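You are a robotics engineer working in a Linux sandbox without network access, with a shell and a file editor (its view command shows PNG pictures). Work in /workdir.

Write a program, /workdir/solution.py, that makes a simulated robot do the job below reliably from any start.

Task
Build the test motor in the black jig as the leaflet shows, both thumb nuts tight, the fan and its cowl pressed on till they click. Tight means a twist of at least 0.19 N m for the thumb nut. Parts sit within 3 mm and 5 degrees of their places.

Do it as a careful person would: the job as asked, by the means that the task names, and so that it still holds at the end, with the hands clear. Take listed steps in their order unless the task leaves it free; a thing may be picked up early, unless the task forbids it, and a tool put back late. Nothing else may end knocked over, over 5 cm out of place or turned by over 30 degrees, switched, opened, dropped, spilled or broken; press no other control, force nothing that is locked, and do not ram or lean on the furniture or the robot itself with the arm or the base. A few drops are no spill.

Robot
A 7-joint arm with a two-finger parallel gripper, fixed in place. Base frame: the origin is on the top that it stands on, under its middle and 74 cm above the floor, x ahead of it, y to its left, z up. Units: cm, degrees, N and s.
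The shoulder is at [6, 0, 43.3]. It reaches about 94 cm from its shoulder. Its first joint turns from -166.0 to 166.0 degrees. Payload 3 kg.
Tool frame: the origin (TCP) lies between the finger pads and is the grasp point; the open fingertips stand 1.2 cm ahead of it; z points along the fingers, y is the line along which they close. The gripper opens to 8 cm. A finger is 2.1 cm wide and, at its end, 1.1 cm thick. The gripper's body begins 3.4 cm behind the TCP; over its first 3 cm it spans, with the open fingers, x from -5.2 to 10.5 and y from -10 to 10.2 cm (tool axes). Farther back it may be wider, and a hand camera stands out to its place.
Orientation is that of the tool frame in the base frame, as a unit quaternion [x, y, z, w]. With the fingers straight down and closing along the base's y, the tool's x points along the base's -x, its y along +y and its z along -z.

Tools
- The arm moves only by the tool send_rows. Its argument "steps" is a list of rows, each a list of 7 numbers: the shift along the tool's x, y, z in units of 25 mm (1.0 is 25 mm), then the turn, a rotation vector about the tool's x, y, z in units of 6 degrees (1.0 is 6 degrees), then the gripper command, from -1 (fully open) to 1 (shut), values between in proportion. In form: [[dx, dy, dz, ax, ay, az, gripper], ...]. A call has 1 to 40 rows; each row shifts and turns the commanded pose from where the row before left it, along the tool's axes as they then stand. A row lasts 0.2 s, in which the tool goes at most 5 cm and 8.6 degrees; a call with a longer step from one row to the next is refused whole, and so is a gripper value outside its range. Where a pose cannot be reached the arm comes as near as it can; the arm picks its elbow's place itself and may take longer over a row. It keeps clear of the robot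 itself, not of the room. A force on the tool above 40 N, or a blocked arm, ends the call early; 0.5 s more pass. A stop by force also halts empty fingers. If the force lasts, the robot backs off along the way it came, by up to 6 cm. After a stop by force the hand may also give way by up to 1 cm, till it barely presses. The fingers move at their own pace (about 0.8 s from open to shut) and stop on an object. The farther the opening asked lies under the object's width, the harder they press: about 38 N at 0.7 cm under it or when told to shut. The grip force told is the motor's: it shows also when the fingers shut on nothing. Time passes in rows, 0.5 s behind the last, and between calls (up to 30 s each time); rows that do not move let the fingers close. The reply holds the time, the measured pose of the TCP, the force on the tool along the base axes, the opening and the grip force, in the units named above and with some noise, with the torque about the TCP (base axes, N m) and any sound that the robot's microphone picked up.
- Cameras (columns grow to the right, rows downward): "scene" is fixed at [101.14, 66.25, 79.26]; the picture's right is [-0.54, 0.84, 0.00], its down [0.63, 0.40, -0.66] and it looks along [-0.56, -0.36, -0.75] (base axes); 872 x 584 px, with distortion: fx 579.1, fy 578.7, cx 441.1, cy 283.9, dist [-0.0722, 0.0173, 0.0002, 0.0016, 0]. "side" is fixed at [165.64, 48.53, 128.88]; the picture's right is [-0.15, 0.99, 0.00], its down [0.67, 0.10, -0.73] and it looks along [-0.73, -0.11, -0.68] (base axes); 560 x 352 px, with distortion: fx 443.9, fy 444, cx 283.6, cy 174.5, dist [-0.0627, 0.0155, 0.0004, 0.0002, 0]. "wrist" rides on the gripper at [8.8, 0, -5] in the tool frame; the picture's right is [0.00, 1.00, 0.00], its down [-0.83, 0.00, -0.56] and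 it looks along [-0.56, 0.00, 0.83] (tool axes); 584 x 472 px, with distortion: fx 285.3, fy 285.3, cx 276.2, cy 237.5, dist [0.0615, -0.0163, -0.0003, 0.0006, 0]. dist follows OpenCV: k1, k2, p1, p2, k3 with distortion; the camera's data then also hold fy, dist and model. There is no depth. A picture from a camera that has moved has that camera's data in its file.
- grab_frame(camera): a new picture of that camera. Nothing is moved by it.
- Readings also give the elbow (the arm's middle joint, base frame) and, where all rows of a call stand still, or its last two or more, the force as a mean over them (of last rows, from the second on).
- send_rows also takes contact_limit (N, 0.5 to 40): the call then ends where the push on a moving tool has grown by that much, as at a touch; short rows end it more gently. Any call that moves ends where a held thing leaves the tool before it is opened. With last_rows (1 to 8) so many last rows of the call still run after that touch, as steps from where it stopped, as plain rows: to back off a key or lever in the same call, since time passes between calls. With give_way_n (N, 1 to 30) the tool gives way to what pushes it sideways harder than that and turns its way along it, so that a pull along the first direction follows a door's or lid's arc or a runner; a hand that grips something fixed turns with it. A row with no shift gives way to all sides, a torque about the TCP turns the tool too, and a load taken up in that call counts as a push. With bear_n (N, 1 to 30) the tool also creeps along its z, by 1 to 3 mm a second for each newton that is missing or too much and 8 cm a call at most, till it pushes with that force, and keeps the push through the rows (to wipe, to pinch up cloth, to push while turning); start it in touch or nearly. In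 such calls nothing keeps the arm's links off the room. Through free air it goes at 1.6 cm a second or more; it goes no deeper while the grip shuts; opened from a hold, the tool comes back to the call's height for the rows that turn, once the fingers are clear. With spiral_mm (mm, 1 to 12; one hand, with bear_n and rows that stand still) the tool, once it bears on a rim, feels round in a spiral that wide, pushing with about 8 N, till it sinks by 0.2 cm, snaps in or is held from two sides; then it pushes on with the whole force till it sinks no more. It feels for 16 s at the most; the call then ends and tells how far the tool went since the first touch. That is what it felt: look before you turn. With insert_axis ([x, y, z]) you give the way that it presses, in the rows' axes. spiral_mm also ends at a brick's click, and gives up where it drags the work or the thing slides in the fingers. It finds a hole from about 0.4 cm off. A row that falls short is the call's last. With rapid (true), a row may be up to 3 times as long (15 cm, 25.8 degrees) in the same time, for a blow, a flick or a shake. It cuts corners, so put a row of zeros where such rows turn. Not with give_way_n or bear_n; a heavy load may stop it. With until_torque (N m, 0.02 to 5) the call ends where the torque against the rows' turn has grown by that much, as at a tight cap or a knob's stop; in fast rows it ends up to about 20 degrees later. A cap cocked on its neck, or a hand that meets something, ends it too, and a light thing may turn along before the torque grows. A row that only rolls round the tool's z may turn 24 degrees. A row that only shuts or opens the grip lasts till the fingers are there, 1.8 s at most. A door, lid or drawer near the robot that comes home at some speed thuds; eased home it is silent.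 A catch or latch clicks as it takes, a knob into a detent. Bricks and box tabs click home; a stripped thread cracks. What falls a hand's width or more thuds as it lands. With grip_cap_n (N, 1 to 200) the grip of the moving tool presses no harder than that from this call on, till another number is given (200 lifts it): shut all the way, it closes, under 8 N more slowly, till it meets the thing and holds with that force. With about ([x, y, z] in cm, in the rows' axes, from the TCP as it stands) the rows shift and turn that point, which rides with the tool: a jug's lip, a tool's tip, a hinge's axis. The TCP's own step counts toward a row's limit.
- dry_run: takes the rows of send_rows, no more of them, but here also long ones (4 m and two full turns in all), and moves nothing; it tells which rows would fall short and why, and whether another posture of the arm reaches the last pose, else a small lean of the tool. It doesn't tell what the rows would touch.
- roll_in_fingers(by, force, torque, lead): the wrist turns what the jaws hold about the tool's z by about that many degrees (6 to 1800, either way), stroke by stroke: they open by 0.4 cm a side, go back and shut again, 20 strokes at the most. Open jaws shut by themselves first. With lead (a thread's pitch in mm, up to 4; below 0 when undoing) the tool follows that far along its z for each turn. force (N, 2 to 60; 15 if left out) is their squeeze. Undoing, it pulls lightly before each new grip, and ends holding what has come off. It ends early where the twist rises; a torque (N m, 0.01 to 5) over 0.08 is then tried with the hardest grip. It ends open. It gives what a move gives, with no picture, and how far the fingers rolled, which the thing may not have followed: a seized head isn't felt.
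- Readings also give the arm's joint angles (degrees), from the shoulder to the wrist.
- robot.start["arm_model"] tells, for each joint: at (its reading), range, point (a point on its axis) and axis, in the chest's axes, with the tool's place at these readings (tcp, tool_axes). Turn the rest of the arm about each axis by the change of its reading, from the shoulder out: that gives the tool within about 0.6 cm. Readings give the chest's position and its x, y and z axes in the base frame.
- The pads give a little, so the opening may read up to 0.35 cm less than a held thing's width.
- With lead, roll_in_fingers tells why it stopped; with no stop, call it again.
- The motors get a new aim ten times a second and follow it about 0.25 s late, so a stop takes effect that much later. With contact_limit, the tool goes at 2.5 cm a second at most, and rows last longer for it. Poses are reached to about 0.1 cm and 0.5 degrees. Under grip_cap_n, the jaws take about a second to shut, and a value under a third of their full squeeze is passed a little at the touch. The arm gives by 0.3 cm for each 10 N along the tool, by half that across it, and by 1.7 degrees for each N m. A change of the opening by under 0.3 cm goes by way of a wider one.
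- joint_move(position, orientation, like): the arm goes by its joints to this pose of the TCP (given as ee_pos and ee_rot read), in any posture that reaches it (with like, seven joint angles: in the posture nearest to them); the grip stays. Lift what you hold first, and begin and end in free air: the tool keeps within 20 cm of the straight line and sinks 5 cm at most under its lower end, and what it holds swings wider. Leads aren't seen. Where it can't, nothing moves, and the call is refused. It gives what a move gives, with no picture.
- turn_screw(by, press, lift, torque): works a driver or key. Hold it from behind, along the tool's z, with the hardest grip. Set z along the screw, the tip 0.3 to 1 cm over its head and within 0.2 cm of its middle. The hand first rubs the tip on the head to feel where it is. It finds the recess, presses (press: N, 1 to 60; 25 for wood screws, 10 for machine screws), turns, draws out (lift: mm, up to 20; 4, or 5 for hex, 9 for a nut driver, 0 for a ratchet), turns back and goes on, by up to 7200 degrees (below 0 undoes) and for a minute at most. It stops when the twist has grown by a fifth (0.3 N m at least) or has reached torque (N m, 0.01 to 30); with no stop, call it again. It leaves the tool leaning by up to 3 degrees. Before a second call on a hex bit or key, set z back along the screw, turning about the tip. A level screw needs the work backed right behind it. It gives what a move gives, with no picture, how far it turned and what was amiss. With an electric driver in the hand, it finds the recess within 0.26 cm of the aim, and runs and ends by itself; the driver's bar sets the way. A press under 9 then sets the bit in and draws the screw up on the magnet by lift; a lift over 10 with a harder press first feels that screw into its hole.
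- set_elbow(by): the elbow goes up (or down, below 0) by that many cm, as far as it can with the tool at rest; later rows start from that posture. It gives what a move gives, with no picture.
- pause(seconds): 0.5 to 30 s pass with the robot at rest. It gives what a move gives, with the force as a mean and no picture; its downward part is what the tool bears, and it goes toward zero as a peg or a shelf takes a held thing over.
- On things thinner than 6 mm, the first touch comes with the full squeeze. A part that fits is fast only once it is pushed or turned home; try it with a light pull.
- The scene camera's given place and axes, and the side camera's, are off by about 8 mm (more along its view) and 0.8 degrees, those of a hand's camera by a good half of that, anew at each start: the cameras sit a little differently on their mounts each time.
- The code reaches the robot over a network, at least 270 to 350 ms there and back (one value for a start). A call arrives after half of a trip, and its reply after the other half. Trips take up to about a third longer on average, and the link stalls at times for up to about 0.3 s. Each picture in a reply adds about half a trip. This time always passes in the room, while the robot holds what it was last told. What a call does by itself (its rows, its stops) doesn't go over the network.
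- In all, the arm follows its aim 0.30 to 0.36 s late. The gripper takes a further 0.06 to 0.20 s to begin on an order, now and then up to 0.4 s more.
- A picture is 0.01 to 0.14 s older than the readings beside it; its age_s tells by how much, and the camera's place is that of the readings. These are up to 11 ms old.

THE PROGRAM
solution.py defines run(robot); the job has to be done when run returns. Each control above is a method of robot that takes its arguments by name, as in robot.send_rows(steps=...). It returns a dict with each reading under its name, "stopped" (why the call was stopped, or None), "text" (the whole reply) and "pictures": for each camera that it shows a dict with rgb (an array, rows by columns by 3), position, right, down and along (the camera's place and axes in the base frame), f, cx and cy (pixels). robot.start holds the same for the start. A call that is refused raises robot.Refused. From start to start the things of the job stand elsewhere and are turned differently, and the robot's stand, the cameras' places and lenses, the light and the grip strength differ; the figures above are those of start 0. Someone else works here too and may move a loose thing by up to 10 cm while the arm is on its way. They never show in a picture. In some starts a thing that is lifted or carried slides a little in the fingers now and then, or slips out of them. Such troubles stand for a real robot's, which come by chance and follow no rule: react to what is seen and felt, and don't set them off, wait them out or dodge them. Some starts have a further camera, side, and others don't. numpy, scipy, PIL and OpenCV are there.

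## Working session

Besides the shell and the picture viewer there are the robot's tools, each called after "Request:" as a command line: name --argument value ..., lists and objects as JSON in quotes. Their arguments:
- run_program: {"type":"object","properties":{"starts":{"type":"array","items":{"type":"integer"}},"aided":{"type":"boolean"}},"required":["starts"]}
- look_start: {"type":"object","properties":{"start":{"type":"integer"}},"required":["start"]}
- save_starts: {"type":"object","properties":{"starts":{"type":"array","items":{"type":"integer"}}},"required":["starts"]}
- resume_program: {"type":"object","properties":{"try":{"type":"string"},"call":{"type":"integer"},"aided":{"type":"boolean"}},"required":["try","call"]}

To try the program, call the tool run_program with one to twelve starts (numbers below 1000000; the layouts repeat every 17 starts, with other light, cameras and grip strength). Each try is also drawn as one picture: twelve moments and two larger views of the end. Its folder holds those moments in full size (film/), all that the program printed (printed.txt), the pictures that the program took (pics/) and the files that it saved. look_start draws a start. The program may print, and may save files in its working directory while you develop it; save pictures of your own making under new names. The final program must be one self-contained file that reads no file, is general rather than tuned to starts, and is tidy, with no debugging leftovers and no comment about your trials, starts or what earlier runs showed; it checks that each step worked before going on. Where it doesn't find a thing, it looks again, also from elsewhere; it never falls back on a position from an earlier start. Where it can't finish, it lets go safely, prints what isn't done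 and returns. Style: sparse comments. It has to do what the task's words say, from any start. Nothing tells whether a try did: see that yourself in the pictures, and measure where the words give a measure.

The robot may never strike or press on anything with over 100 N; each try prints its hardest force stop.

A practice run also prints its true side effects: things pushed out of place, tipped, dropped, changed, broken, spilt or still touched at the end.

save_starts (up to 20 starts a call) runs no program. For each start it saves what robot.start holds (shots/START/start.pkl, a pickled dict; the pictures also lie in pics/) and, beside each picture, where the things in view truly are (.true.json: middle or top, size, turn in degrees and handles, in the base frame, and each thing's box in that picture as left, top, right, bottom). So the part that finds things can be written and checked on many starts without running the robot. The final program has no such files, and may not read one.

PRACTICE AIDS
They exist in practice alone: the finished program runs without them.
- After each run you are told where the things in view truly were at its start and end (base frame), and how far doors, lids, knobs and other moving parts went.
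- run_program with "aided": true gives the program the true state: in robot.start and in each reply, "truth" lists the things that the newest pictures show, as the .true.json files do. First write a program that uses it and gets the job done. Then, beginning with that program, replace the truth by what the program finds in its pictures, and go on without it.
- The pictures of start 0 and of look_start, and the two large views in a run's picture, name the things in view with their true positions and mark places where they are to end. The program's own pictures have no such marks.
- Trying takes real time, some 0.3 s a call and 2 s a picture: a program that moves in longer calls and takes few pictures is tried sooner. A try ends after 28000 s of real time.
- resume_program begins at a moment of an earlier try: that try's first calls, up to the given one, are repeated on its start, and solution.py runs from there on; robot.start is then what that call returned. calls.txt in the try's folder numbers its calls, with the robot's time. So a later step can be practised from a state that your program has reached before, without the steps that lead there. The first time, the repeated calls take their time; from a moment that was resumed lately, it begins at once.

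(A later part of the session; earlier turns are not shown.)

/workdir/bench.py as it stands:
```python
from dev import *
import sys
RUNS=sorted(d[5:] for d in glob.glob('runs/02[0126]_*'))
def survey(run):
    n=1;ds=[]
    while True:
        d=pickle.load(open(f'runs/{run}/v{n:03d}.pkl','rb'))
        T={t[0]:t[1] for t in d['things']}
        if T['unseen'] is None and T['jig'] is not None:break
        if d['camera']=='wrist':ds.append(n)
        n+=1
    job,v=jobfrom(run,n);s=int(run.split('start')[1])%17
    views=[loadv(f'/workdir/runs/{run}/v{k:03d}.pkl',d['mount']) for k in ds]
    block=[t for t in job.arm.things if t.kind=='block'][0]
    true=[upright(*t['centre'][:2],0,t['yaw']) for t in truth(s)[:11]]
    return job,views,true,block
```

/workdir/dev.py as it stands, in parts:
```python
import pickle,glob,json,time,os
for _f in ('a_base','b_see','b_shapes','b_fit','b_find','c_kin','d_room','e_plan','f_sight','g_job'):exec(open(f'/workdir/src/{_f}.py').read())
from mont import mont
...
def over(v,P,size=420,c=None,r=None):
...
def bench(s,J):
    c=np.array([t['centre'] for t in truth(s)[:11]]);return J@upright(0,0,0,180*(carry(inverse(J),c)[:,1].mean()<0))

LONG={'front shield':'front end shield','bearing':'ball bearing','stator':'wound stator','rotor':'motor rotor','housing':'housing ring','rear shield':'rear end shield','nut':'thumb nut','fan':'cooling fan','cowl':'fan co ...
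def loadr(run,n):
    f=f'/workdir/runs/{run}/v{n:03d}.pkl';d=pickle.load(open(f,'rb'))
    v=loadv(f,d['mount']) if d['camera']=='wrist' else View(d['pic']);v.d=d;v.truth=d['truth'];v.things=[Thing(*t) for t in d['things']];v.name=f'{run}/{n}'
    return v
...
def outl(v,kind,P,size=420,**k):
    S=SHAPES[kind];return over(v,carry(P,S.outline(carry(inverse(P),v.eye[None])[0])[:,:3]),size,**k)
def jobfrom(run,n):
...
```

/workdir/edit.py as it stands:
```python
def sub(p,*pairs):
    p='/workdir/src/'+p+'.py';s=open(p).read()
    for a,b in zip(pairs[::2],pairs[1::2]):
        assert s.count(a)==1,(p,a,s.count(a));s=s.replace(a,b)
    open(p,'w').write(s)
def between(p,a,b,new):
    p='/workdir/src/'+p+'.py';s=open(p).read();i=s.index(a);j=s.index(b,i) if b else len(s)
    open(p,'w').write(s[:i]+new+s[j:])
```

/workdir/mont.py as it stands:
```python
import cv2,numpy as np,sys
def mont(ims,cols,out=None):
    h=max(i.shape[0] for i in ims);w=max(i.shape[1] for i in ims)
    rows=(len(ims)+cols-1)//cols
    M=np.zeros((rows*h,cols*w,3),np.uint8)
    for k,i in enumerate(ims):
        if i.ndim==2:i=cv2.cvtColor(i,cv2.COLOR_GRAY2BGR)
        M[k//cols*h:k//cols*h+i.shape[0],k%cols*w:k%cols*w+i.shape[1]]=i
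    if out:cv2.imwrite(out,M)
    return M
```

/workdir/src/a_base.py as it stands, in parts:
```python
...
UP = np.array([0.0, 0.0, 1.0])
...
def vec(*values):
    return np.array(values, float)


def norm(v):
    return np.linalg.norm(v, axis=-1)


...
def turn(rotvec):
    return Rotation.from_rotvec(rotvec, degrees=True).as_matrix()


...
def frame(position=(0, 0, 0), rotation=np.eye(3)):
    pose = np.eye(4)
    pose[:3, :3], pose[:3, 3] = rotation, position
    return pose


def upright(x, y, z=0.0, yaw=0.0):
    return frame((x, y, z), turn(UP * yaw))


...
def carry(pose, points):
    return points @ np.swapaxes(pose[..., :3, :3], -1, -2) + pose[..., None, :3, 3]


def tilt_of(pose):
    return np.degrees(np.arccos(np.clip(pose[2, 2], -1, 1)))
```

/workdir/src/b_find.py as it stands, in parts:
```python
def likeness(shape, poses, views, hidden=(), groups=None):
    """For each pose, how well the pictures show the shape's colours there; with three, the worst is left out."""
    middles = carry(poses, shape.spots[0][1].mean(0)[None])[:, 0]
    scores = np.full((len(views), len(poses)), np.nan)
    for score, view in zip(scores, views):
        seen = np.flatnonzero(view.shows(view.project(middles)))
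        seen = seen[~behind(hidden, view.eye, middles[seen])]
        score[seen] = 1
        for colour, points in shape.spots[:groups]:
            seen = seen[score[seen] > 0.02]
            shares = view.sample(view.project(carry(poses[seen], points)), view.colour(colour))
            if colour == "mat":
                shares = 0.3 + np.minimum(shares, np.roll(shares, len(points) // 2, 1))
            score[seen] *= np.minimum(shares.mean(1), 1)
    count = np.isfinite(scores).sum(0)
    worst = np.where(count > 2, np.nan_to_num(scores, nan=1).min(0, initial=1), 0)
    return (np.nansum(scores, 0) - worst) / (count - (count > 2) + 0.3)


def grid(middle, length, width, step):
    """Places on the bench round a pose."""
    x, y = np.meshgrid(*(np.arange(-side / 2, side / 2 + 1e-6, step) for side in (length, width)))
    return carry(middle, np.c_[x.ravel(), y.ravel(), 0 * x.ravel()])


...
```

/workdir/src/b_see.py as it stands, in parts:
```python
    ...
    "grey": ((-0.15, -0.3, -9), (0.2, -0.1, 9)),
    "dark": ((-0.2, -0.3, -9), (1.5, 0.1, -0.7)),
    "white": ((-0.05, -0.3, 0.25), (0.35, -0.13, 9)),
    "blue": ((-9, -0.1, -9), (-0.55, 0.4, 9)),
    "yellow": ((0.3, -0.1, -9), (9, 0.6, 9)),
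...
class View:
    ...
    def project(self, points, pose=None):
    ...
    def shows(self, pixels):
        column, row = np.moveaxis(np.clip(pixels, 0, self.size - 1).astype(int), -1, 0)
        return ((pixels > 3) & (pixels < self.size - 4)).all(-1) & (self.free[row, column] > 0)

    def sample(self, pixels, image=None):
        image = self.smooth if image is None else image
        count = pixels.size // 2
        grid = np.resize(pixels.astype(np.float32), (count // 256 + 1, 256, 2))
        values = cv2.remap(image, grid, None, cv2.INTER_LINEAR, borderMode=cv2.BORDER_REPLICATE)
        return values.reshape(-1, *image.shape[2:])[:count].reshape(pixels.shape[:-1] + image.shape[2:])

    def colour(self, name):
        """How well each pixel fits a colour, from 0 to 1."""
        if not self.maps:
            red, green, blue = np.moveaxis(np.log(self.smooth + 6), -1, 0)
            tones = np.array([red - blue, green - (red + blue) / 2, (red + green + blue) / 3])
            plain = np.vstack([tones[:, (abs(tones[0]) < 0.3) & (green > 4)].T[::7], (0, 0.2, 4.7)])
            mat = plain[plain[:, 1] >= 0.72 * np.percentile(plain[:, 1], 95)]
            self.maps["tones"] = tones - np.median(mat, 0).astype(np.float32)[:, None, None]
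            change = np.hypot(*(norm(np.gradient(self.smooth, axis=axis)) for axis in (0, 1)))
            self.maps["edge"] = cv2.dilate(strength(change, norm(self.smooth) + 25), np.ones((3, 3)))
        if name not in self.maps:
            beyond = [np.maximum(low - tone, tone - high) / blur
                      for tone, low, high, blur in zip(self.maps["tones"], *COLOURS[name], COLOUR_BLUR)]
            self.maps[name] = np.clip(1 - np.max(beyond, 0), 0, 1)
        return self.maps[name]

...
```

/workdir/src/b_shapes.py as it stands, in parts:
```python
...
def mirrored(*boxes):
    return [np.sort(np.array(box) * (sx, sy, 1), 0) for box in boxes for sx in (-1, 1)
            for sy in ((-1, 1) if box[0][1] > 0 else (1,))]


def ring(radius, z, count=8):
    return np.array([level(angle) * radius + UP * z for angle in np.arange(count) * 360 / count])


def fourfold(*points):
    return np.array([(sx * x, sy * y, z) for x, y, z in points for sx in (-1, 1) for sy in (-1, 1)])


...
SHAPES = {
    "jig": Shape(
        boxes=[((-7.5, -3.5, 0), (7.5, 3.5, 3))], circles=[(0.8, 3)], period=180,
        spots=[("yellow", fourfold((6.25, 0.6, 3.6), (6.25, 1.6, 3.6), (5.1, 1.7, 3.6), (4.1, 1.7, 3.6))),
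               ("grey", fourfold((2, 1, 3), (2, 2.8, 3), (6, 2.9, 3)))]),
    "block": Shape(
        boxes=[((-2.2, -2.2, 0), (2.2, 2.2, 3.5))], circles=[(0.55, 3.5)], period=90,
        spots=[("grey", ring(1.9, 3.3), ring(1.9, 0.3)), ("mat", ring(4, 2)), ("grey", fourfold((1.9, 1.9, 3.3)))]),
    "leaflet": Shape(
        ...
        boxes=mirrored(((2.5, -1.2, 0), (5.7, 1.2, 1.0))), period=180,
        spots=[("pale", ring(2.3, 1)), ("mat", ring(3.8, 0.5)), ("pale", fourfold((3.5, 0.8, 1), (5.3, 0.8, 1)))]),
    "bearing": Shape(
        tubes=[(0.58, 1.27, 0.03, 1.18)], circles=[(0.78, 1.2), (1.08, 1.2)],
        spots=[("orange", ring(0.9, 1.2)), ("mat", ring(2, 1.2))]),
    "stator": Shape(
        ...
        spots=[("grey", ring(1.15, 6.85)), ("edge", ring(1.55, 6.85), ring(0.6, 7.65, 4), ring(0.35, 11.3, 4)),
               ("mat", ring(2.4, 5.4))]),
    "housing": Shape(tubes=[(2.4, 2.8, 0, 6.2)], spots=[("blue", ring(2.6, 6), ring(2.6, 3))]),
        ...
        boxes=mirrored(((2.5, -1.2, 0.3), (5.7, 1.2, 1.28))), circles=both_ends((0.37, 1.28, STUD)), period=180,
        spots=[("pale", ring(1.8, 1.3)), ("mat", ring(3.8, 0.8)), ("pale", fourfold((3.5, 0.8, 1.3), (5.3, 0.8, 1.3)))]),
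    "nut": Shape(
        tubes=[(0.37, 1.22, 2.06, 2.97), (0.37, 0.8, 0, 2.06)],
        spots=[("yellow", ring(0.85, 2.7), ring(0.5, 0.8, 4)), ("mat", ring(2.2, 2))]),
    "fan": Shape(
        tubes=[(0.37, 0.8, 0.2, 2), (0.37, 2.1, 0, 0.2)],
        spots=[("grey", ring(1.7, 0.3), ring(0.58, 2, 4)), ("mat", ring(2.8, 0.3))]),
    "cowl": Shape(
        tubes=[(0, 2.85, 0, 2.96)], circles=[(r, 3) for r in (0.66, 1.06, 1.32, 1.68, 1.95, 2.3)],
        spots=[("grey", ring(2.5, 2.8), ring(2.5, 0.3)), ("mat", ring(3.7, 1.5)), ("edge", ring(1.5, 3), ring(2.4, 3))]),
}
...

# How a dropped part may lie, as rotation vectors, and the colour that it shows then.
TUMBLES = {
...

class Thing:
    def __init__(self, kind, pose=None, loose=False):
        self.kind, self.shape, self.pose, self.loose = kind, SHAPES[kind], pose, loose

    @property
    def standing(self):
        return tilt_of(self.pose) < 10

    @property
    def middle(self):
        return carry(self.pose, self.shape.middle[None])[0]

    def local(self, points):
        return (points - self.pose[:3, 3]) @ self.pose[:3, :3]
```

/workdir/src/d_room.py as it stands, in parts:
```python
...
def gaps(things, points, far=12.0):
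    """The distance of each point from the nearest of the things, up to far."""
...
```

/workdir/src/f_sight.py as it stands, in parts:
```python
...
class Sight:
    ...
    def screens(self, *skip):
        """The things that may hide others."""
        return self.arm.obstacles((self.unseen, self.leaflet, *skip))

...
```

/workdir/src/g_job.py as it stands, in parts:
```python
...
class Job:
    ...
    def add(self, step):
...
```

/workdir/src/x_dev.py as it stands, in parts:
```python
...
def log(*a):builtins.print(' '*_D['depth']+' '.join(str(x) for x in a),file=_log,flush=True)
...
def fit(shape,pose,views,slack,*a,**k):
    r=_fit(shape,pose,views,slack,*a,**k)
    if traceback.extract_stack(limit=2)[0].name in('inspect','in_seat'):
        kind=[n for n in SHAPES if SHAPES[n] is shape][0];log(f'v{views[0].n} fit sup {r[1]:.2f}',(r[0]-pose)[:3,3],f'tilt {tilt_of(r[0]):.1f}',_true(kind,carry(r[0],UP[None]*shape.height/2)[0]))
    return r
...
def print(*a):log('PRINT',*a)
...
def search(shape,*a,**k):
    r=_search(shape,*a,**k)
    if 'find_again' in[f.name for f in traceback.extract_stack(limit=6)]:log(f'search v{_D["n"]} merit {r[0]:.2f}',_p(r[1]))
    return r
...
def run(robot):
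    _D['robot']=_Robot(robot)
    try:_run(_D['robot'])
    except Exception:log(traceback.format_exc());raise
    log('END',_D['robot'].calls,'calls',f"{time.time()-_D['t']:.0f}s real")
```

```bash
cd /workdir; cat > t35.py <<'E'
from dev import *
def crop(run,n,c,r=7,size=290):
    v=loadr(run,n);c=vec(*c);u=v.project(c[None])[0];R=r*285/norm(c-v.eye)
    im=over(v,c[None]+1e3,size,u,R);cv2.putText(im,f'{run[4:]} {n}',(3,14),0,.5,(0,255,255),1);return im
L=[]
for n in(31,32,119,120):L.append(crop('025_start3',n,(59.6,-11.1,5)))
for n in(123,124):L.append(crop('025_start3',n,(55,15,2),20))
for n in(160,161):L.append(crop('025_start3',n,(52.5,20,2.8)))
for n in(183,184):L.append(crop('025_start3',n,(75.6,4.8,1.5),5))
for n in(119,120):L.append(crop('025_start6',n,(53.8,19.4,1.5),5))
for n in(43,44,92,93):L.append(crop('025_start6',n,(45,13,2),20))
for n in(28,29):L.append(crop('026_start39',n,(48,24.4,3),10))
for n in(128,129):L.append(crop('025_start10',n,(53.7,-41,2),12))
for n in(81,82):L.append(crop('025_start6',n,(34,24.7,3),10))
for n in(19,22):L.append(crop('025_start1',n,(44,2,3),12))
mont(L,6,'v/a.png')
E
python3 t35.py; head -12 runs/025_start3/log.txt | cut -c1-250
```

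```text
[explore] #0 
 calibrate [50.01  3.99  0.  ] yaw 0.1 tilt 0.0 mount [ 9.23 -0.21 -5.44] views 16
explore leaflet [-18.99  20.78   0.6 ] yaw 2.9 tilt 30.0 front shield[28.6 -2.6] bearing[59.5 25.4] stator[41.9 -4.5] bearing[ 37.5 -10.4] housing[45.3 18.2] rear shield[74.6 24.4] nut[90.1  2.5] nut[50.5 -3.5] fan[72.3 13.6] cowl[69.7  5.4]
[find_again] #61 rotor
 search v32 merit 0.03 [58.45 -9.65  0.  ] yaw 0.0 tilt 0.0
 search v32 merit 0.07 [52.2   7.35  4.54] yaw -150.1 tilt 90.0
 search v42 merit 0.03 [-2.85 24.6   0.  ] yaw 0.0 tilt 0.0
 search v42 merit 0.08 [73.62 33.83  1.54] yaw 16.6 tilt 90.0
 search v45 merit 0.02 [-2.9  24.97  0.  ] yaw 0.0 tilt 0.0
 search v45 merit 0.08 [73.62 33.83  1.54] yaw 16.6 tilt 90.0
 !! find_again Failed the rotor was not found
PRINT again the rotor was not found
```

View /workdir/v/a.png

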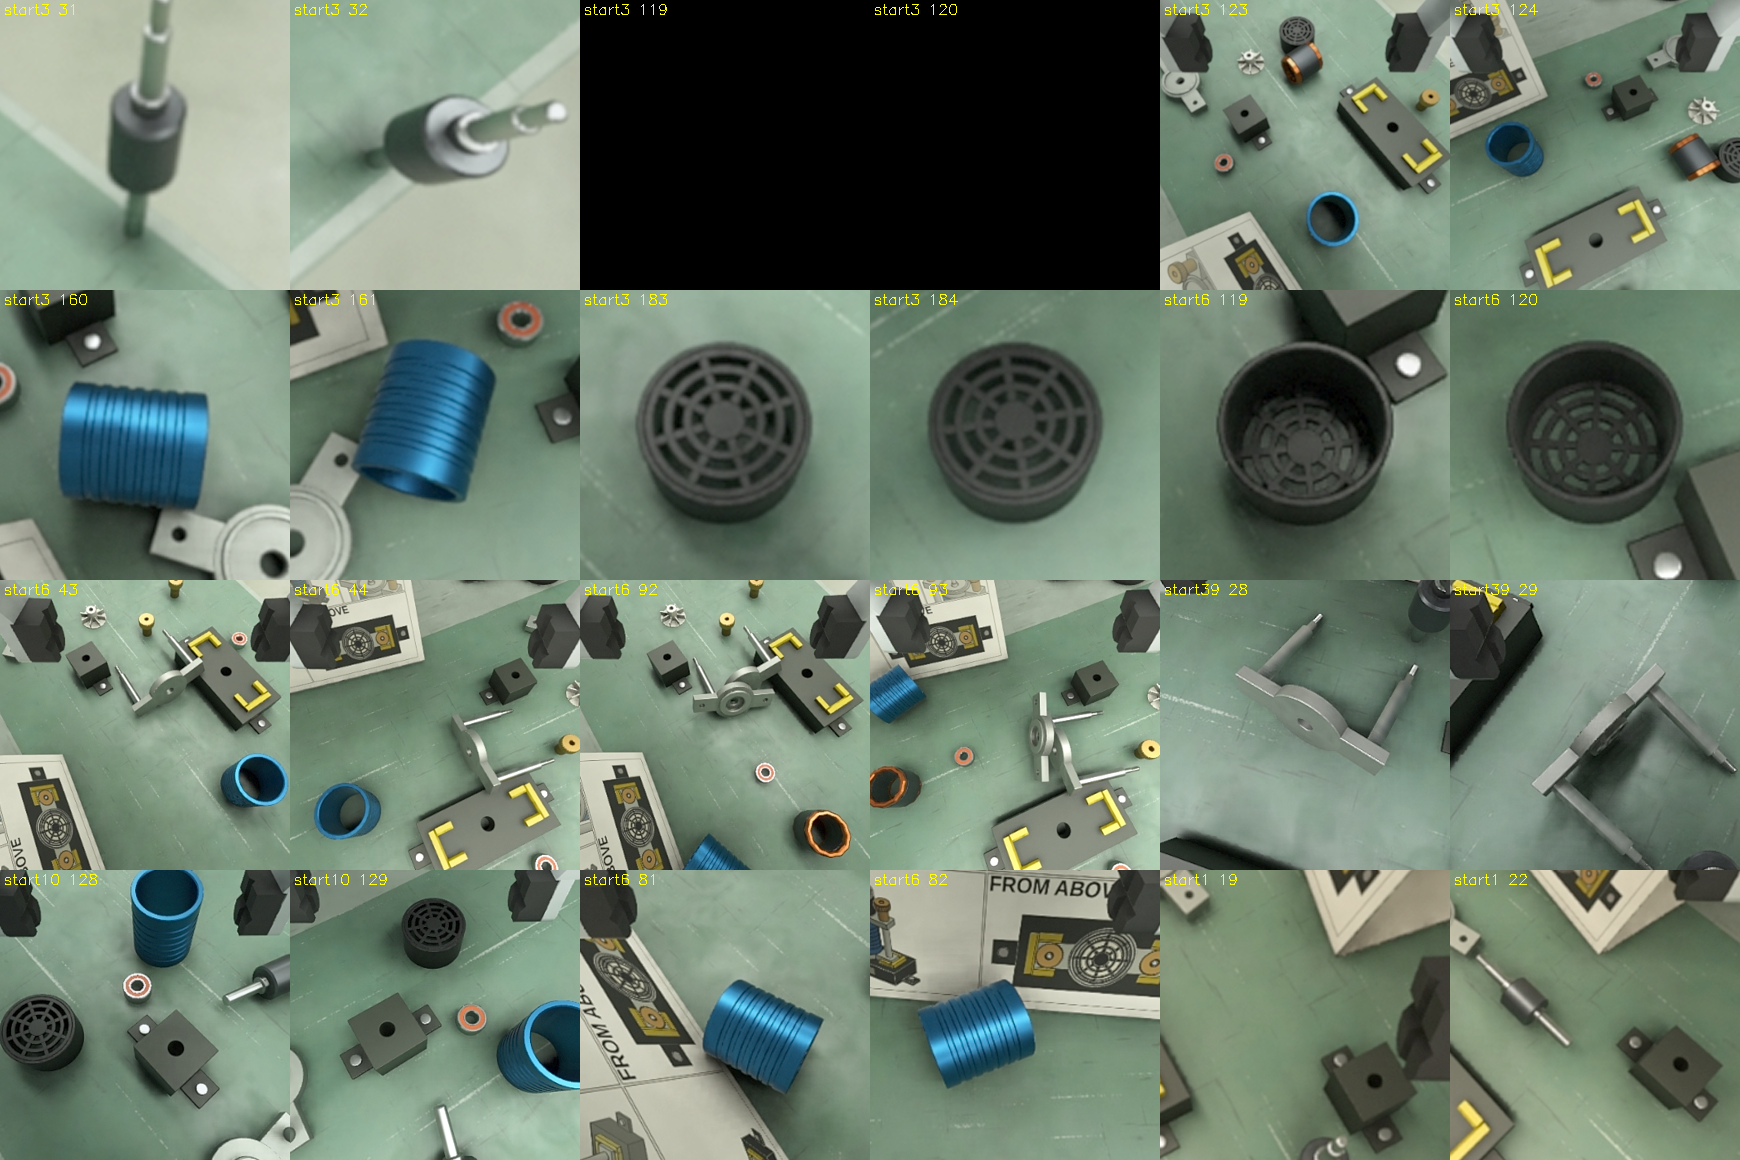

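```bash
cd /workdir; cat > cases.py <<'E'
from dev import *
import re,sys
def collect():
    C=[]
    for d in sorted(glob.glob('runs/0*_start*')):
        if int(d[5:8])<20 or not os.path.exists(d+'/log.txt') or d.endswith('021_start2'):continue
        kind=None;last=None
        for l in open(d+'/log.txt'):
            m=re.search(r'\[find_again\] #\d+ (.*)',l)
            if m:kind=m[1].strip();last=None;first=True
            m=re.search(r'search v(\d+)',l)
            if m and kind:
                n=int(m[1])
                if n!=last and(last is None or n==last+2):C.append((d[5:],kind,n,last is not None))
                last=n
    out=[];seen=set()
    for run,kind,n,near in C:
        ds=[pickle.load(open(f'runs/{run}/v{k:03d}.pkl','rb')) for k in(n-1,n)]
        known=[t[1][:3,3] for t in ds[1]['things'] if t[0]==kind and t[1] is not None]
        T=[t for t in ds[1]['truth'] if t['name']==LONG[kind] and all(norm(vec(*t['centre'])[:2]-k[:2])>2.5 for k in known)]
        if len(T)!=1 or not any(t['name']==LONG[kind] and norm(vec(*t['centre'])-T[0]['centre'])<.5 for t in ds[0]['truth']):continue
        key=(run,kind,near,*np.round(vec(*T[0]['centre'])/2))
        if key not in seen:seen.add(key);out.append((run,kind,n,near,vec(*T[0]['centre']),T[0].get('tilt') or 0))
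    return out
if __name__=='__main__':
    C=collect();pickle.dump(C,open('cases.pkl','wb'));print(len(C))
    import collections
    print(collections.Counter((c[1],c[5]) for c in C))
else:CASES=pickle.load(open('cases.pkl','rb'))
E
python3 cases.py
cat > t35.py <<'E'
from bench import *
for run in RUNS[::2]+['025_start3']:
    job,views,true,block=survey(run);B=job.sight.bench;row=[]
    def tones(P):
        out=[]
        for v in views:
            v.colour('mat');u=v.project(P);ok=v.shows(u)
            if ok.any():out.append(np.array([v.sample(u[ok],np.ascontiguousarray(t)) for t in v.maps['tones']]).T)
        return np.percentile(np.vstack(out),[10,50,90],0).T.round(2)
    P=grid(B@upright(0,-21),60,4,1);P=P[norm(P)>36]
    print(run[4:],'bench',*tones(P),'rear',*tones(carry(true[6],ring(1.8,1.3))),'rotor side',*tones(carry(true[3],ring(.5,5))))
E
python3 t35.py
```

```text
108
Counter({('nut', 0): 15, ('fan', 0): 14, ('rotor', 90): 12, ('bearing', 0): 10, ('housing', 90): 8, ('stator', 0): 7, ('nut', 78): 6, ('rear shield', 0): 6, ('cowl', 0): 4, ('cowl', 180): 3, ('housing', 0): 2, ('stator', 90): 2, ('bearing', 180): 2, ('front shield', 0): 2, ('housing', 180): 2, ('fan', 141): 2, ('cowl', 159): 2, ('front shield', 107): 2, ('front shield', 8): 1, ('rotor', 0): 1, ('front shield', 98): 1, ('stator', 180): 1, ('rear shield', 110): 1, ('cowl', 90): 1, ('stator', 73): 1})
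start0 bench [0.14 0.17 0.19] [-0.18 -0.16 -0.13] [0.5  0.67 0.8 ] rear [0.08 0.09 0.11] [-0.21 -0.2  -0.17] [0.59 0.68 0.77] rotor side [-0.11 -0.03 -0.  ] [-0.23 -0.18  0.01] [-1.05 -0.47  0.47]
start12 bench [0.15 0.16 0.17] [-0.16 -0.15 -0.13] [0.37 0.5  0.57] rear [0.1  0.11 0.11] [-0.21 -0.2  -0.18] [0.58 0.7  0.8 ] rotor side [-0.07 -0.03  0.05] [-0.2  -0.13 -0.06] [-1.11 -0.89 -0.22]
start5 bench [0.12 0.14 0.16] [-0.17 -0.15 -0.13] [0.41 0.55 0.68] rear [-0.    0.06  0.08] [-0.24 -0.19 -0.17] [0.48 0.77 0.86] rotor side [-0.05 -0.02  0.04] [-0.21 -0.16 -0.06] [-1.16 -0.83 -0.09]
start1 bench [0.13 0.15 0.16] [-0.17 -0.15 -0.13] [0.39 0.56 0.69] rear [0.04 0.09 0.1 ] [-0.19 -0.18 -0.16] [0.24 0.37 0.63] rotor side [-0.05 -0.01  0.04] [-0.21 -0.19 -0.03] [-1.27 -0.62  0.11]
start2 bench [0.13 0.15 0.16] [-0.17 -0.16 -0.14] [0.52 0.62 0.73] rear [0.08 0.1  0.12] [-0.2  -0.18 -0.16] [-0.07  0.2   0.39] rotor side [-0.03  0.    0.07] [-0.21 -0.2  -0.08] [-1.1  -0.57  0.31]
start6 bench [0.13 0.16 0.17] [-0.19 -0.16 -0.13] [0.52 0.67 0.8 ] rear [0.08 0.09 0.09] [-0.18 -0.15 -0.14] [0.07 0.24 0.36] rotor side [-0.08 -0.02  0.01] [-0.21 -0.08 -0.  ] [-1.14 -0.88 -0.17]
start19 bench [0.13 0.15 0.17] [-0.18 -0.17 -0.15] [0.51 0.63 0.74] rear [0.1  0.11 0.12] [-0.19 -0.18 -0.16] [0.15 0.23 0.38] rotor side [-0.02  0.    0.06] [-0.23 -0.2  -0.09] [-1.35 -0.72  0.09]
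start24 bench [0.14 0.16 0.17] [-0.18 -0.16 -0.14] [0.52 0.67 0.77] rear [0.09 0.1  0.12] [-0.19 -0.18 -0.17] [0.16 0.38 0.73] rotor side [-0.03 -0.    0.07] [-0.22 -0.18 -0.07] [-1.17 -0.58  0.2 ]
start30 bench [0.12 0.15 0.16] [-0.19 -0.16 -0.15] [0.54 0.72 0.83] rear [0.1  0.11 0.13] [-0.18 -0.17 -0.16] [-0.26  0.05  0.38] rotor side [-0.04 -0.01  0.05] [-0.21 -0.16 -0.1 ] [-1.28 -0.95 -0.11]
start34 bench [0.13 0.15 0.17] [-0.18 -0.16 -0.13] [0.46 0.63 0.72] rear [0.08 0.09 0.1 ] [-0.21 -0.2  -0.17] [0.56 0.64 0.73] rotor side [-0.08 -0.02  0.01] [-0.23 -0.19  0.01] [-1.16 -0.66  0.51]
start39 bench [0.15 0.17 0.18] [-0.17 -0.16 -0.15] [0.61 0.7  0.84] rear [0.09 0.1  0.11] [-0.21 -0.2  -0.18] [0.6  0.84 0.95] rotor side [-0.06 -0.01  0.08] [-0.21 -0.15 -0.08] [-1.19 -0.93 -0.07]
start45 bench [0.13 0.15 0.16] [-0.18 -0.16 -0.13] [0.38 0.58 0.66] rear [0.06 0.09 0.11] [-0.21 -0.19 -0.18] [0.15 0.52 0.71] rotor side [-0.05 -0.01  0.09] [-0.21 -0.17 -0.04] [-1.2  -0.68  0.1 ]
start48 bench [0.13 0.15 0.17] [-0.17 -0.16 -0.13] [0.46 0.55 0.64] rear [0.1 0.1 0.1] [-0.2 -0.2 -0.2] [0.62 0.69 0.81] rotor side [-0.08 -0.03  0.05] [-0.23 -0.15  0.  ] [-1.19 -0.78  0.34]
start3 bench [0.13 0.16 0.17] [-0.18 -0.16 -0.13] [0.35 0.64 0.81] rear [0.08 0.09 0.1 ] [-0.19 -0.17 -0.14] [0.05 0.2  0.31] rotor side [-0.06 -0.01  0.03] [-0.24 -0.18  0.  ] [-1.16 -0.45  0.5 ]
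```

```bash
cd /workdir; cp -r src src_v2; python3 - <<'E'
from edit import *
sub('b_see','''    "dark": ((-0.2, -0.3, -9), (1.5, 0.1, -0.7)),
''','''    "dark": ((-0.2, -0.3, -9), (1.5, 0.1, -0.7)),
    "black": ((-0.15, -0.3, -9), (0.2, -0.1, -0.05)),
''','''        if name not in self.maps:
            beyond''','''        if name.startswith("not ") and name not in self.maps:
            self.maps[name] = np.maximum(self.colour("mat"), 1 - self.colour(name[4:]))
        if name not in self.maps:
            beyond''')
sub('b_find','if colour == "mat":','if colour.startswith("not "):')
sub('b_shapes','''        boxes=[((-2.2, -2.2, 0), (2.2, 2.2, 3.5))], circles=[(0.55, 3.5)], period=90,
        spots=[("grey", ring(1.9, 3.3), ring(1.9, 0.3)), ("mat", ring(4, 2)), ("grey", fourfold((1.9, 1.9, 3.3)))]),''',
'''        boxes=[((-2.2, -2.2, 0), (2.2, 2.2, 3.5))] + mirrored(((2.2, -1, 0), (4.4, 1, 0.4))), circles=[(0.55, 3.5)], period=180,
        spots=[("grey", ring(1.9, 3.3), ring(1.9, 0.3)), ("not black", ring(5, 2)),
               ("grey", fourfold((1.9, 1.9, 3.3), (4, 0.7, 0.4)))]),''',
'("pale", ring(2.3, 1)), ("mat",','("pale", ring(2.3, 1)), ("not pale",',
'("orange", ring(0.9, 1.2)), ("mat",','("orange", ring(0.9, 1.2)), ("not orange",',
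'''               ("mat", ring(2.4, 5.4))''','''               ("not black", ring(2.4, 5.4))''',
'("pale", ring(1.8, 1.3)), ("mat",','("pale", ring(1.8, 1.3)), ("not pale",',
'("mat", ring(2.2, 2))','("not yellow", ring(2.2, 2))',
'("mat", ring(2.8, 0.3))','("not grey", ring(2.8, 0.3))',
'("mat", ring(3.7, 1.5))','("not black", ring(3.7, 1.5))')
E
cat > t35.py <<'E'
from dev import *
L=[]
for run,n,P in (('026_start39',95,None),('025_start10',128,None),('025_start10',129,None),('025_start1',19,None)):
    v=loadr(run,n);B=[t for t in v.things if t.kind=='jig'][0].pose;L.append(outl(v,'block',B@upright(13.05,15.55)))
for n in(119,120):
    v=loadr('025_start6',n);L.append(outl(v,'cowl',frame((53.8,19.4,3),turn((0,180,0)))))
for n in(183,184):
    v=loadr('025_start3',n);L.append(outl(v,'cowl',upright(75.6,4.8)))
mont(L,4,'v/a.png')
E
python3 t35.py
```

```text
(no output)
```

View /workdir/v/a.png

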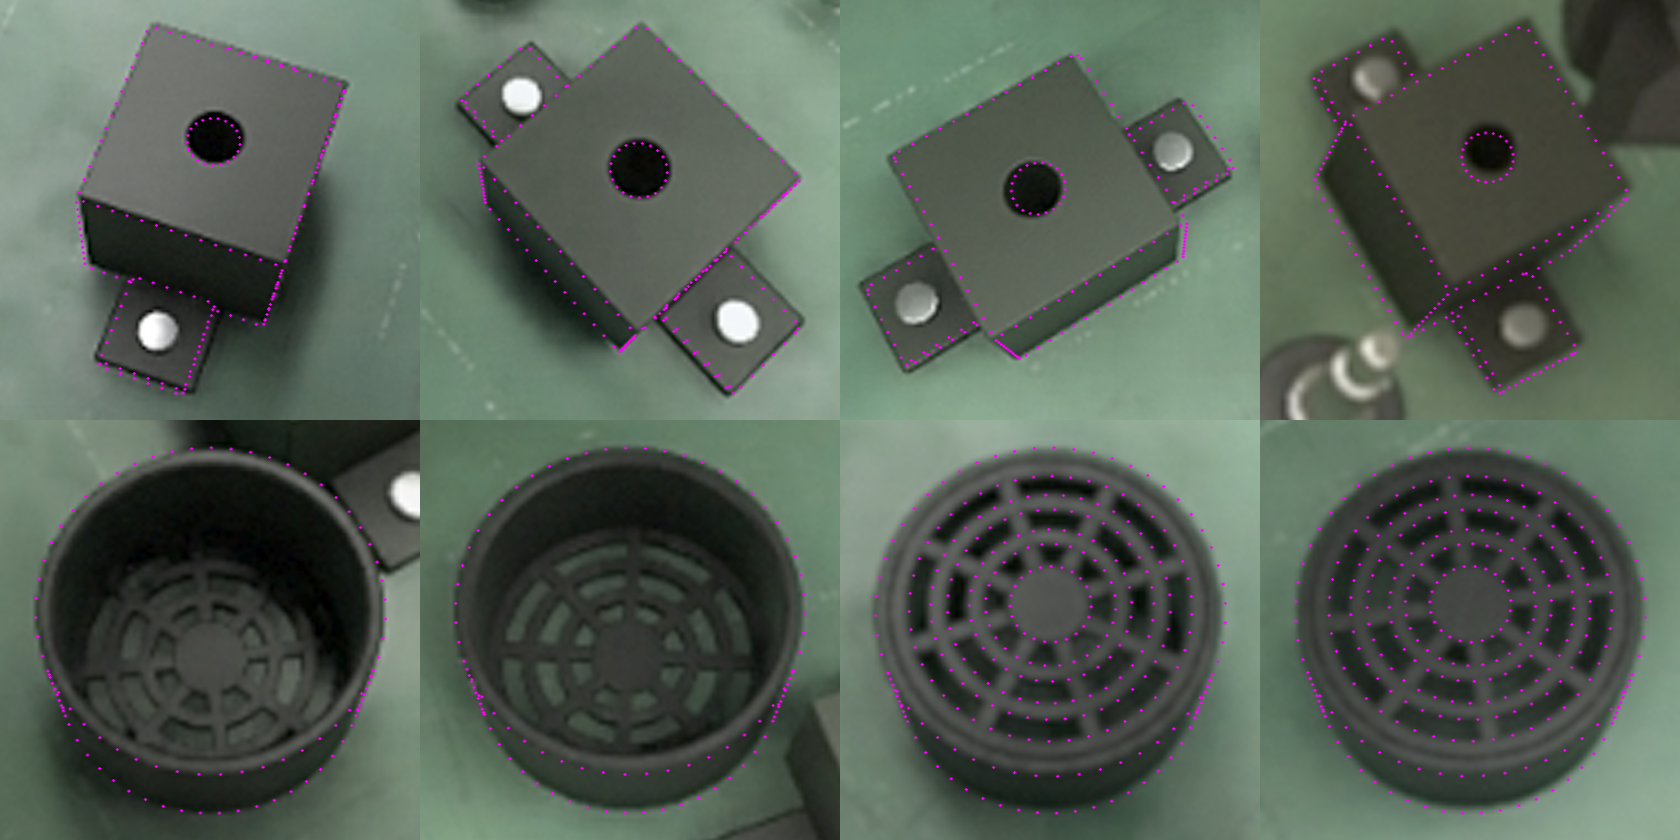

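```bash
cd /workdir; python3 - <<'E'
from edit import *
sub('b_shapes','((2.2, -1, 0), (4.4, 1, 0.4))), circles=[(0.55, 3.5)]','((2.2, -1.1, 0), (4.4, 1.1, 0.4))), circles=[(0.6, 3.5)]',
'tubes=[(0, 2.85, 0, 2.96)], circles=[(r, 3) for r in (0.66, 1.06, 1.32, 1.68, 1.95, 2.3)],',
'tubes=[(2.6, 2.84, 0, 2.96), (0, 2.6, 2.84, 2.96)], circles=product((0.66, 1.06, 1.32, 1.68, 1.95, 2.3), (2.8, 3)),')
between('b_shapes','# How a dropped part may lie','class Thing','''# The colours that a dropped part shows from any side, at its heart and further out, and the ways it may lie.
Tumble = namedtuple("Tumble", "heart outer absent rotations")
TUMBLES = {
    "front shield": Tumble(("pale", ring(2, 0.5)), ("pale", fourfold((3.5, 0.7, 0.5), (5.2, 0.7, 0.5))), "pale",
                           [(107, 0, 0), (0, 95, 0)]),
    "bearing": Tumble(("edge", ring(0.9, 0.6)), ("edge", ring(1.25, 0.1), ring(1.25, 1.1)), "orange", [(0, 90, 0)]),
    "stator": Tumble(("grey", ring(1.4, 2), ring(1.4, 3)), ("copper", ring(1, 0.3), ring(1, 4.7)), "black", [(0, 90, 0)]),
    "rotor": Tumble(("grey", ring(1, 5), ring(1, 5.8)), ("edge", *(ring(0.4, z, 4) for z in (0.5, 2, 8.5, 10))), "black",
                    [(0, 90, 0)]),
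    "housing": Tumble(("blue", ring(2, 3.1)), ("blue", ring(2.4, 0.6), ring(2.4, 5.6)), "blue", [(0, 90, 0)]),
    "rear shield": Tumble(("pale", ring(1.8, 0.8)), ("pale", fourfold((3.5, 0.8, 0.8), (5.3, 0.8, 0.8))), "pale",
                          [(0, 180, 0)]),
    "nut": Tumble(("yellow", ring(0.55, 1.5)), ("yellow", ring(0.85, 2.5), ring(0.55, 0.5)), "yellow", [(0, 78, 0), (0, 180, 0)]),
    "fan": Tumble(("grey", ring(0.6, 0.8)), ("grey", ring(1.7, 0.1)), "grey", [(0, 138, 0), (0, 180, 0)]),
    "cowl": Tumble(("grey", ring(2.5, 1.5)), ("grey", ring(2.5, 0.4), ring(2.5, 2.6)), "black", [(0, 90, 0), (0, 180, 0)]),
}


def tumbled(shape, tumble, rotation):
    """The shape as it shows when it lies turned."""
    look = copy(shape)
    points = (shape.lines[:, :3] - shape.middle) @ rotation.T
    look.rest = frame(-UP * points[:, 2].min() - rotation @ shape.middle, rotation)
    look.period = shape.period if abs(rotation[2, 2]) > 0.999 else 360
    heart, outer = ((colour, np.vstack(spots)) for colour, *spots in (tumble.heart, tumble.outer))
    sides, core = ring(1, 0), heart[1].mean(0)
    tight = sides * ((points @ sides.T).max(0) + 0.9)[:, None]
    wide = sides * (norm(shape.lines[:, :3] - core).max() + 0.5)
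    look.spots = [heart, ("not " + tumble.absent, wide @ rotation + core),
                  outer, ("not " + tumble.absent, tight @ rotation + shape.middle)]
    return look


LOOKS = {kind: [SHAPES[kind]] + [tumbled(SHAPES[kind], tumble, turn(rotation)) for rotation in tumble.rotations]
         for kind, tumble in TUMBLES.items()}


''')
E
cat > t37.py <<'E'
from cases import *
def case(run,kind,n):
    job,v=jobfrom(run,n);S=job.sight;views=[loadr(run,n-1),v]
    S.unseen.pose=None
    blk=[t for t in job.arm.things if t.kind=='block'][0]
    if blk.pose is not None:blk.pose=S.bench@upright(13.05,15.55)
    part=[p for p in job.parts if p.kind==kind and p.pose is None];part=(part or [p for p in job.parts if p.kind==kind])[0];part.pose=None
    return job,S,part,views
if __name__=='__main__':
  for run,kind,n,near,c,tilt in sorted(CASES,key=lambda c:(c[1],c[5]))[int(sys.argv[1])::2]:
    if tilt<5 and (n+len(kind))%3 and kind not in('cowl','rotor'):continue
    job,S,part,views=case(run,kind,n);t0=time.time()
    if not all(v.shows(v.project(c)) for v in views):continue
    places=grid(frame(c*(1,1,0)),24,24,.4);screens=S.screens(part)
    free=places[(gaps(screens,places+UP*.7,3.)>.6)&(gaps([S.leaflet],places)>-1)]
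    out=[]
    for look in LOOKS[kind]:
        m,P=search(look,free,views,screens)
        if P is None:out.append('-');continue
        e=norm(carry(P,look.middle[None])[0]-c);out.append(f'{tilt_of(P):.0f}:{m:.2f}'+('!%.0f'%e if e>1 else ''))
    print(f'{kind} {tilt} {run[:3]}_{run[9:]} {n}{"n"*near}',*out,flush=True)
E
export OMP_NUM_THREADS=1; time (python3 t37.py 0 > v/b0.txt & python3 t37.py 1 > v/b1.txt; wait); sort v/b0.txt v/b1.txt | paste - - | column -t -s$'\t'
```

```text
real	1m8.108s
user	1m18.933s
sys	0m44.514s
bash: column: command not found
```

```bash
cd /workdir; sort v/b0.txt v/b1.txt | sed 's/ 02/ /' | paste - - -d'|'
```

```text
bearing 0 0_0 35 0:0.73 90:0.38|bearing 0 1_9 20 0:0.36 90:0.17
bearing 0 5_10 101n 0:0.13!4 90:0.13!4|bearing 0 5_10 77 0:0.15!4 90:0.40!3
bearing 0 5_6 86 0:0.63 90:0.38|bearing 0 6_34 29 0:0.70 90:0.46
bearing 180 5_1 99 0:0.59 90:0.32|bearing 180 5_10 152 0:0.58 90:0.29
cowl 0 5_1 121 0:0.46 90:0.21!1 180:0.31|cowl 0 5_3 150 0:0.41 90:0.18!2 180:0.33
cowl 0 5_3 172 0:0.43 90:0.25!1 180:0.29|cowl 0 5_3 182 0:0.39 90:0.22!1 180:0.30
cowl 159 5_6 140 0:0.21!6 90:0.23 180:0.26!6|cowl 159 5_6 142n 0:0.08!6 90:0.20!8 180:0.18!6
cowl 180 5_10 133 0:0.19 90:0.12!16 180:0.15|cowl 180 5_6 118 0:0.21 90:0.19!15 180:0.25!14
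cowl 180 5_6 124 0:0.18 90:0.10!14 180:0.06!15|cowl 90 5_6 132 0:0.03!1 90:0.44 180:0.03!12
fan 0 0_11 33 0:0.69 138:0.43 180:0.52|fan 0 6_39 93 0:0.01!14 138:0.00!12 180:0.01!8
fan 141 5_10 127 0:0.12 138:0.07 180:0.10|front shield 0 6_39 60 0:0.46 107:0.07!4 95:0.11!11
front shield 107 6_39 29n 0:0.01!5 107:0.24 95:0.02!11|front shield 8 5_1 62 0:0.32 107:0.07!5 95:0.10!3
front shield 98 5_6 44 0:0.03!6 107:0.05!2 95:0.06!6|housing 0 1_15 53 0:0.76 90:0.08
housing 180 5_10 149 0:0.75 90:0.12|housing 180 5_10 72 0:0.75 90:0.17!1
housing 90 5_1 93 0:0.14 90:0.57|housing 90 5_1 95n 0:0.10!1 90:0.63
housing 90 5_3 141 0:0.11!2 90:0.55|housing 90 5_3 143n 0:0.12 90:0.40
housing 90 5_3 159 0:0.08!1 90:0.57|housing 90 5_3 161n 0:0.08!1 90:0.46
housing 90 5_6 70 0:0.14 90:0.41|housing 90 5_6 82n 0:0.16 90:0.57
nut 0 1_1 48 0:0.57 78:0.20 180:0.37|nut 0 1_15 69 0:0.57 78:0.18 180:0.36
nut 0 6_42 87 0:0.51 78:0.22 180:0.36|nut 78 1_15 75 0:0.29!1 78:0.70 180:0.31
nut 78 2_24 95 0:0.22 78:0.40 180:0.25|nut 78 5_1 128 0:0.18 78:0.52 180:0.30
nut 78 5_10 140 0:0.22!1 78:0.57 180:0.29|nut 78 5_3 201 0:0.21!2 78:0.61 180:0.29
nut 78 5_3 215 0:0.28 78:0.53 180:0.26|rear shield 0 5_3 154 0:0.33 180:0.42
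rear shield 110 5_6 93 0:0.05!3 180:0.04!3|rotor 0 5_3 32 0:0.44 90:0.08!7
rotor 90 5_1 23 0:0.05!9 90:0.45|rotor 90 5_1 25n 0:0.05!11 90:0.42
rotor 90 5_1 31 0:0.09!4 90:0.37|rotor 90 5_1 33n 0:0.02!15 90:0.19
rotor 90 5_10 33 0:0.08!9 90:0.42|rotor 90 5_10 35n 0:0.04!8 90:0.38
rotor 90 5_3 224 0:0.05!14 90:0.30|rotor 90 5_3 226n 0:0.07!12 90:0.20
rotor 90 5_6 21 0:0.05!4 90:0.39|rotor 90 5_6 23n 0:0.02!14 90:0.41
rotor 90 5_6 29 0:0.18!6 90:0.43|rotor 90 5_6 31n 0:0.06!6 90:0.14
stator 0 2_20 48 0:0.47 90:0.05|stator 0 5_10 63 0:0.35 90:0.05!4
stator 180 5_6 65 0:0.33 90:0.03!1|stator 73 6_46 53 0:0.02 90:0.15
stator 90 5_1 75 0:0.04!1 90:0.40|stator 90 5_3 124 0:0.03!2 90:0.33
```

```bash
cd /workdir; cat > t35.py <<'E'
from t37 import *
L=[]
for run,kind,n,near,c,tilt in CASES:
    if (kind=='cowl' and tilt in(0,180)) or kind=='rear shield' and tilt==0:
        job,S,part,views=case(run,kind,n);sc=S.screens(part);out=[]
        if not all(v.shows(v.project(c)) for v in views):continue
        yaw=[t for t in views[1].truth if t['name']==LONG[kind]][0]['yaw']
        for look in (LOOKS[kind][0],LOOKS[kind][-1]):
            P,sup,_=fit(look,upright(c[0],c[1],0,yaw)@look.rest,views,(.8,.8,0,0,0,3),sc,(12,2,1.5))
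            out.append(f'sup {sup:.2f} e {norm(P[:2,3]-c[:2]):.2f} '+str(np.array([likeness(look,P[None],views,sc,g)[0] for g in(1,2,3,4)]).round(2)))
        print(kind,tilt,run,n,*out)
        if tilt:L.append(outl(views[1],kind,P))
def crop(run,n,c,r=7,size=420):
    v=loadr(run,n);c=vec(*c);u=v.project(c[None])[0];R=r*285/norm(c-v.eye)
    return over(v,c[None]+1e3,size,u,R)
c=[c for c in CASES if c[5]==110][0][4]
L+=[crop('025_start6',92,c)]
mont(L,4,'v/a.png')
E
python3 t35.py
```

```text
rear shield 0 021_start4 92 sup 0.48 e 0.05 [0.87 0.82 0.82 0.82] sup 0.68 e 0.04 [0.87 0.87 0.87 0.87]
rear shield 0 025_start1 104 sup 0.43 e 0.08 [0.87 0.87 0.87 0.87] sup 0.53 e 0.13 [0.87 0.87 0.87 0.87]
cowl 0 025_start1 121 sup 0.65 e 0.07 [0.73 0.73 0.68 0.68] sup 0.48 e 0.08 [0.77 0.77 0.66 0.66]
rear shield 0 025_start10 42 sup 0.59 e 0.11 [0.87 0.87 0.87 0.87] sup 0.52 e 0.08 [0.87 0.87 0.87 0.87]
cowl 180 025_start10 133 sup 0.48 e 0.13 [0.56 0.56 0.44 0.44] sup 0.63 e 0.13 [0.43 0.43 0.29 0.29]
cowl 0 025_start3 150 sup 0.59 e 0.07 [0.74 0.74 0.66 0.66] sup 0.45 e 0.10 [0.81 0.81 0.69 0.69]
rear shield 0 025_start3 154 sup 0.42 e 0.08 [0.87 0.87 0.77 0.77] sup 0.51 e 0.12 [0.87 0.87 0.82 0.82]
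cowl 0 025_start3 172 sup 0.58 e 0.10 [0.76 0.76 0.68 0.68] sup 0.38 e 0.19 [0.83 0.83 0.71 0.71]
cowl 0 025_start3 182 sup 0.56 e 0.02 [0.74 0.74 0.65 0.65] sup 0.44 e 0.01 [0.83 0.83 0.71 0.71]
cowl 180 025_start6 118 sup 0.39 e 0.11 [0.58 0.56 0.44 0.44] sup 0.51 e 0.10 [0.47 0.46 0.3  0.3 ]
cowl 180 025_start6 124 sup 0.42 e 0.07 [0.53 0.53 0.41 0.41] sup 0.57 e 0.09 [0.49 0.49 0.28 0.28]
rear shield 0 026_start42 27 sup 0.60 e 0.12 [0.87 0.87 0.87 0.87] sup 0.72 e 0.08 [0.87 0.87 0.87 0.87]
rear shield 0 026_start42 36 sup 0.52 e 0.09 [0.87 0.87 0.87 0.87] sup 0.59 e 0.08 [0.87 0.87 0.87 0.87]
```

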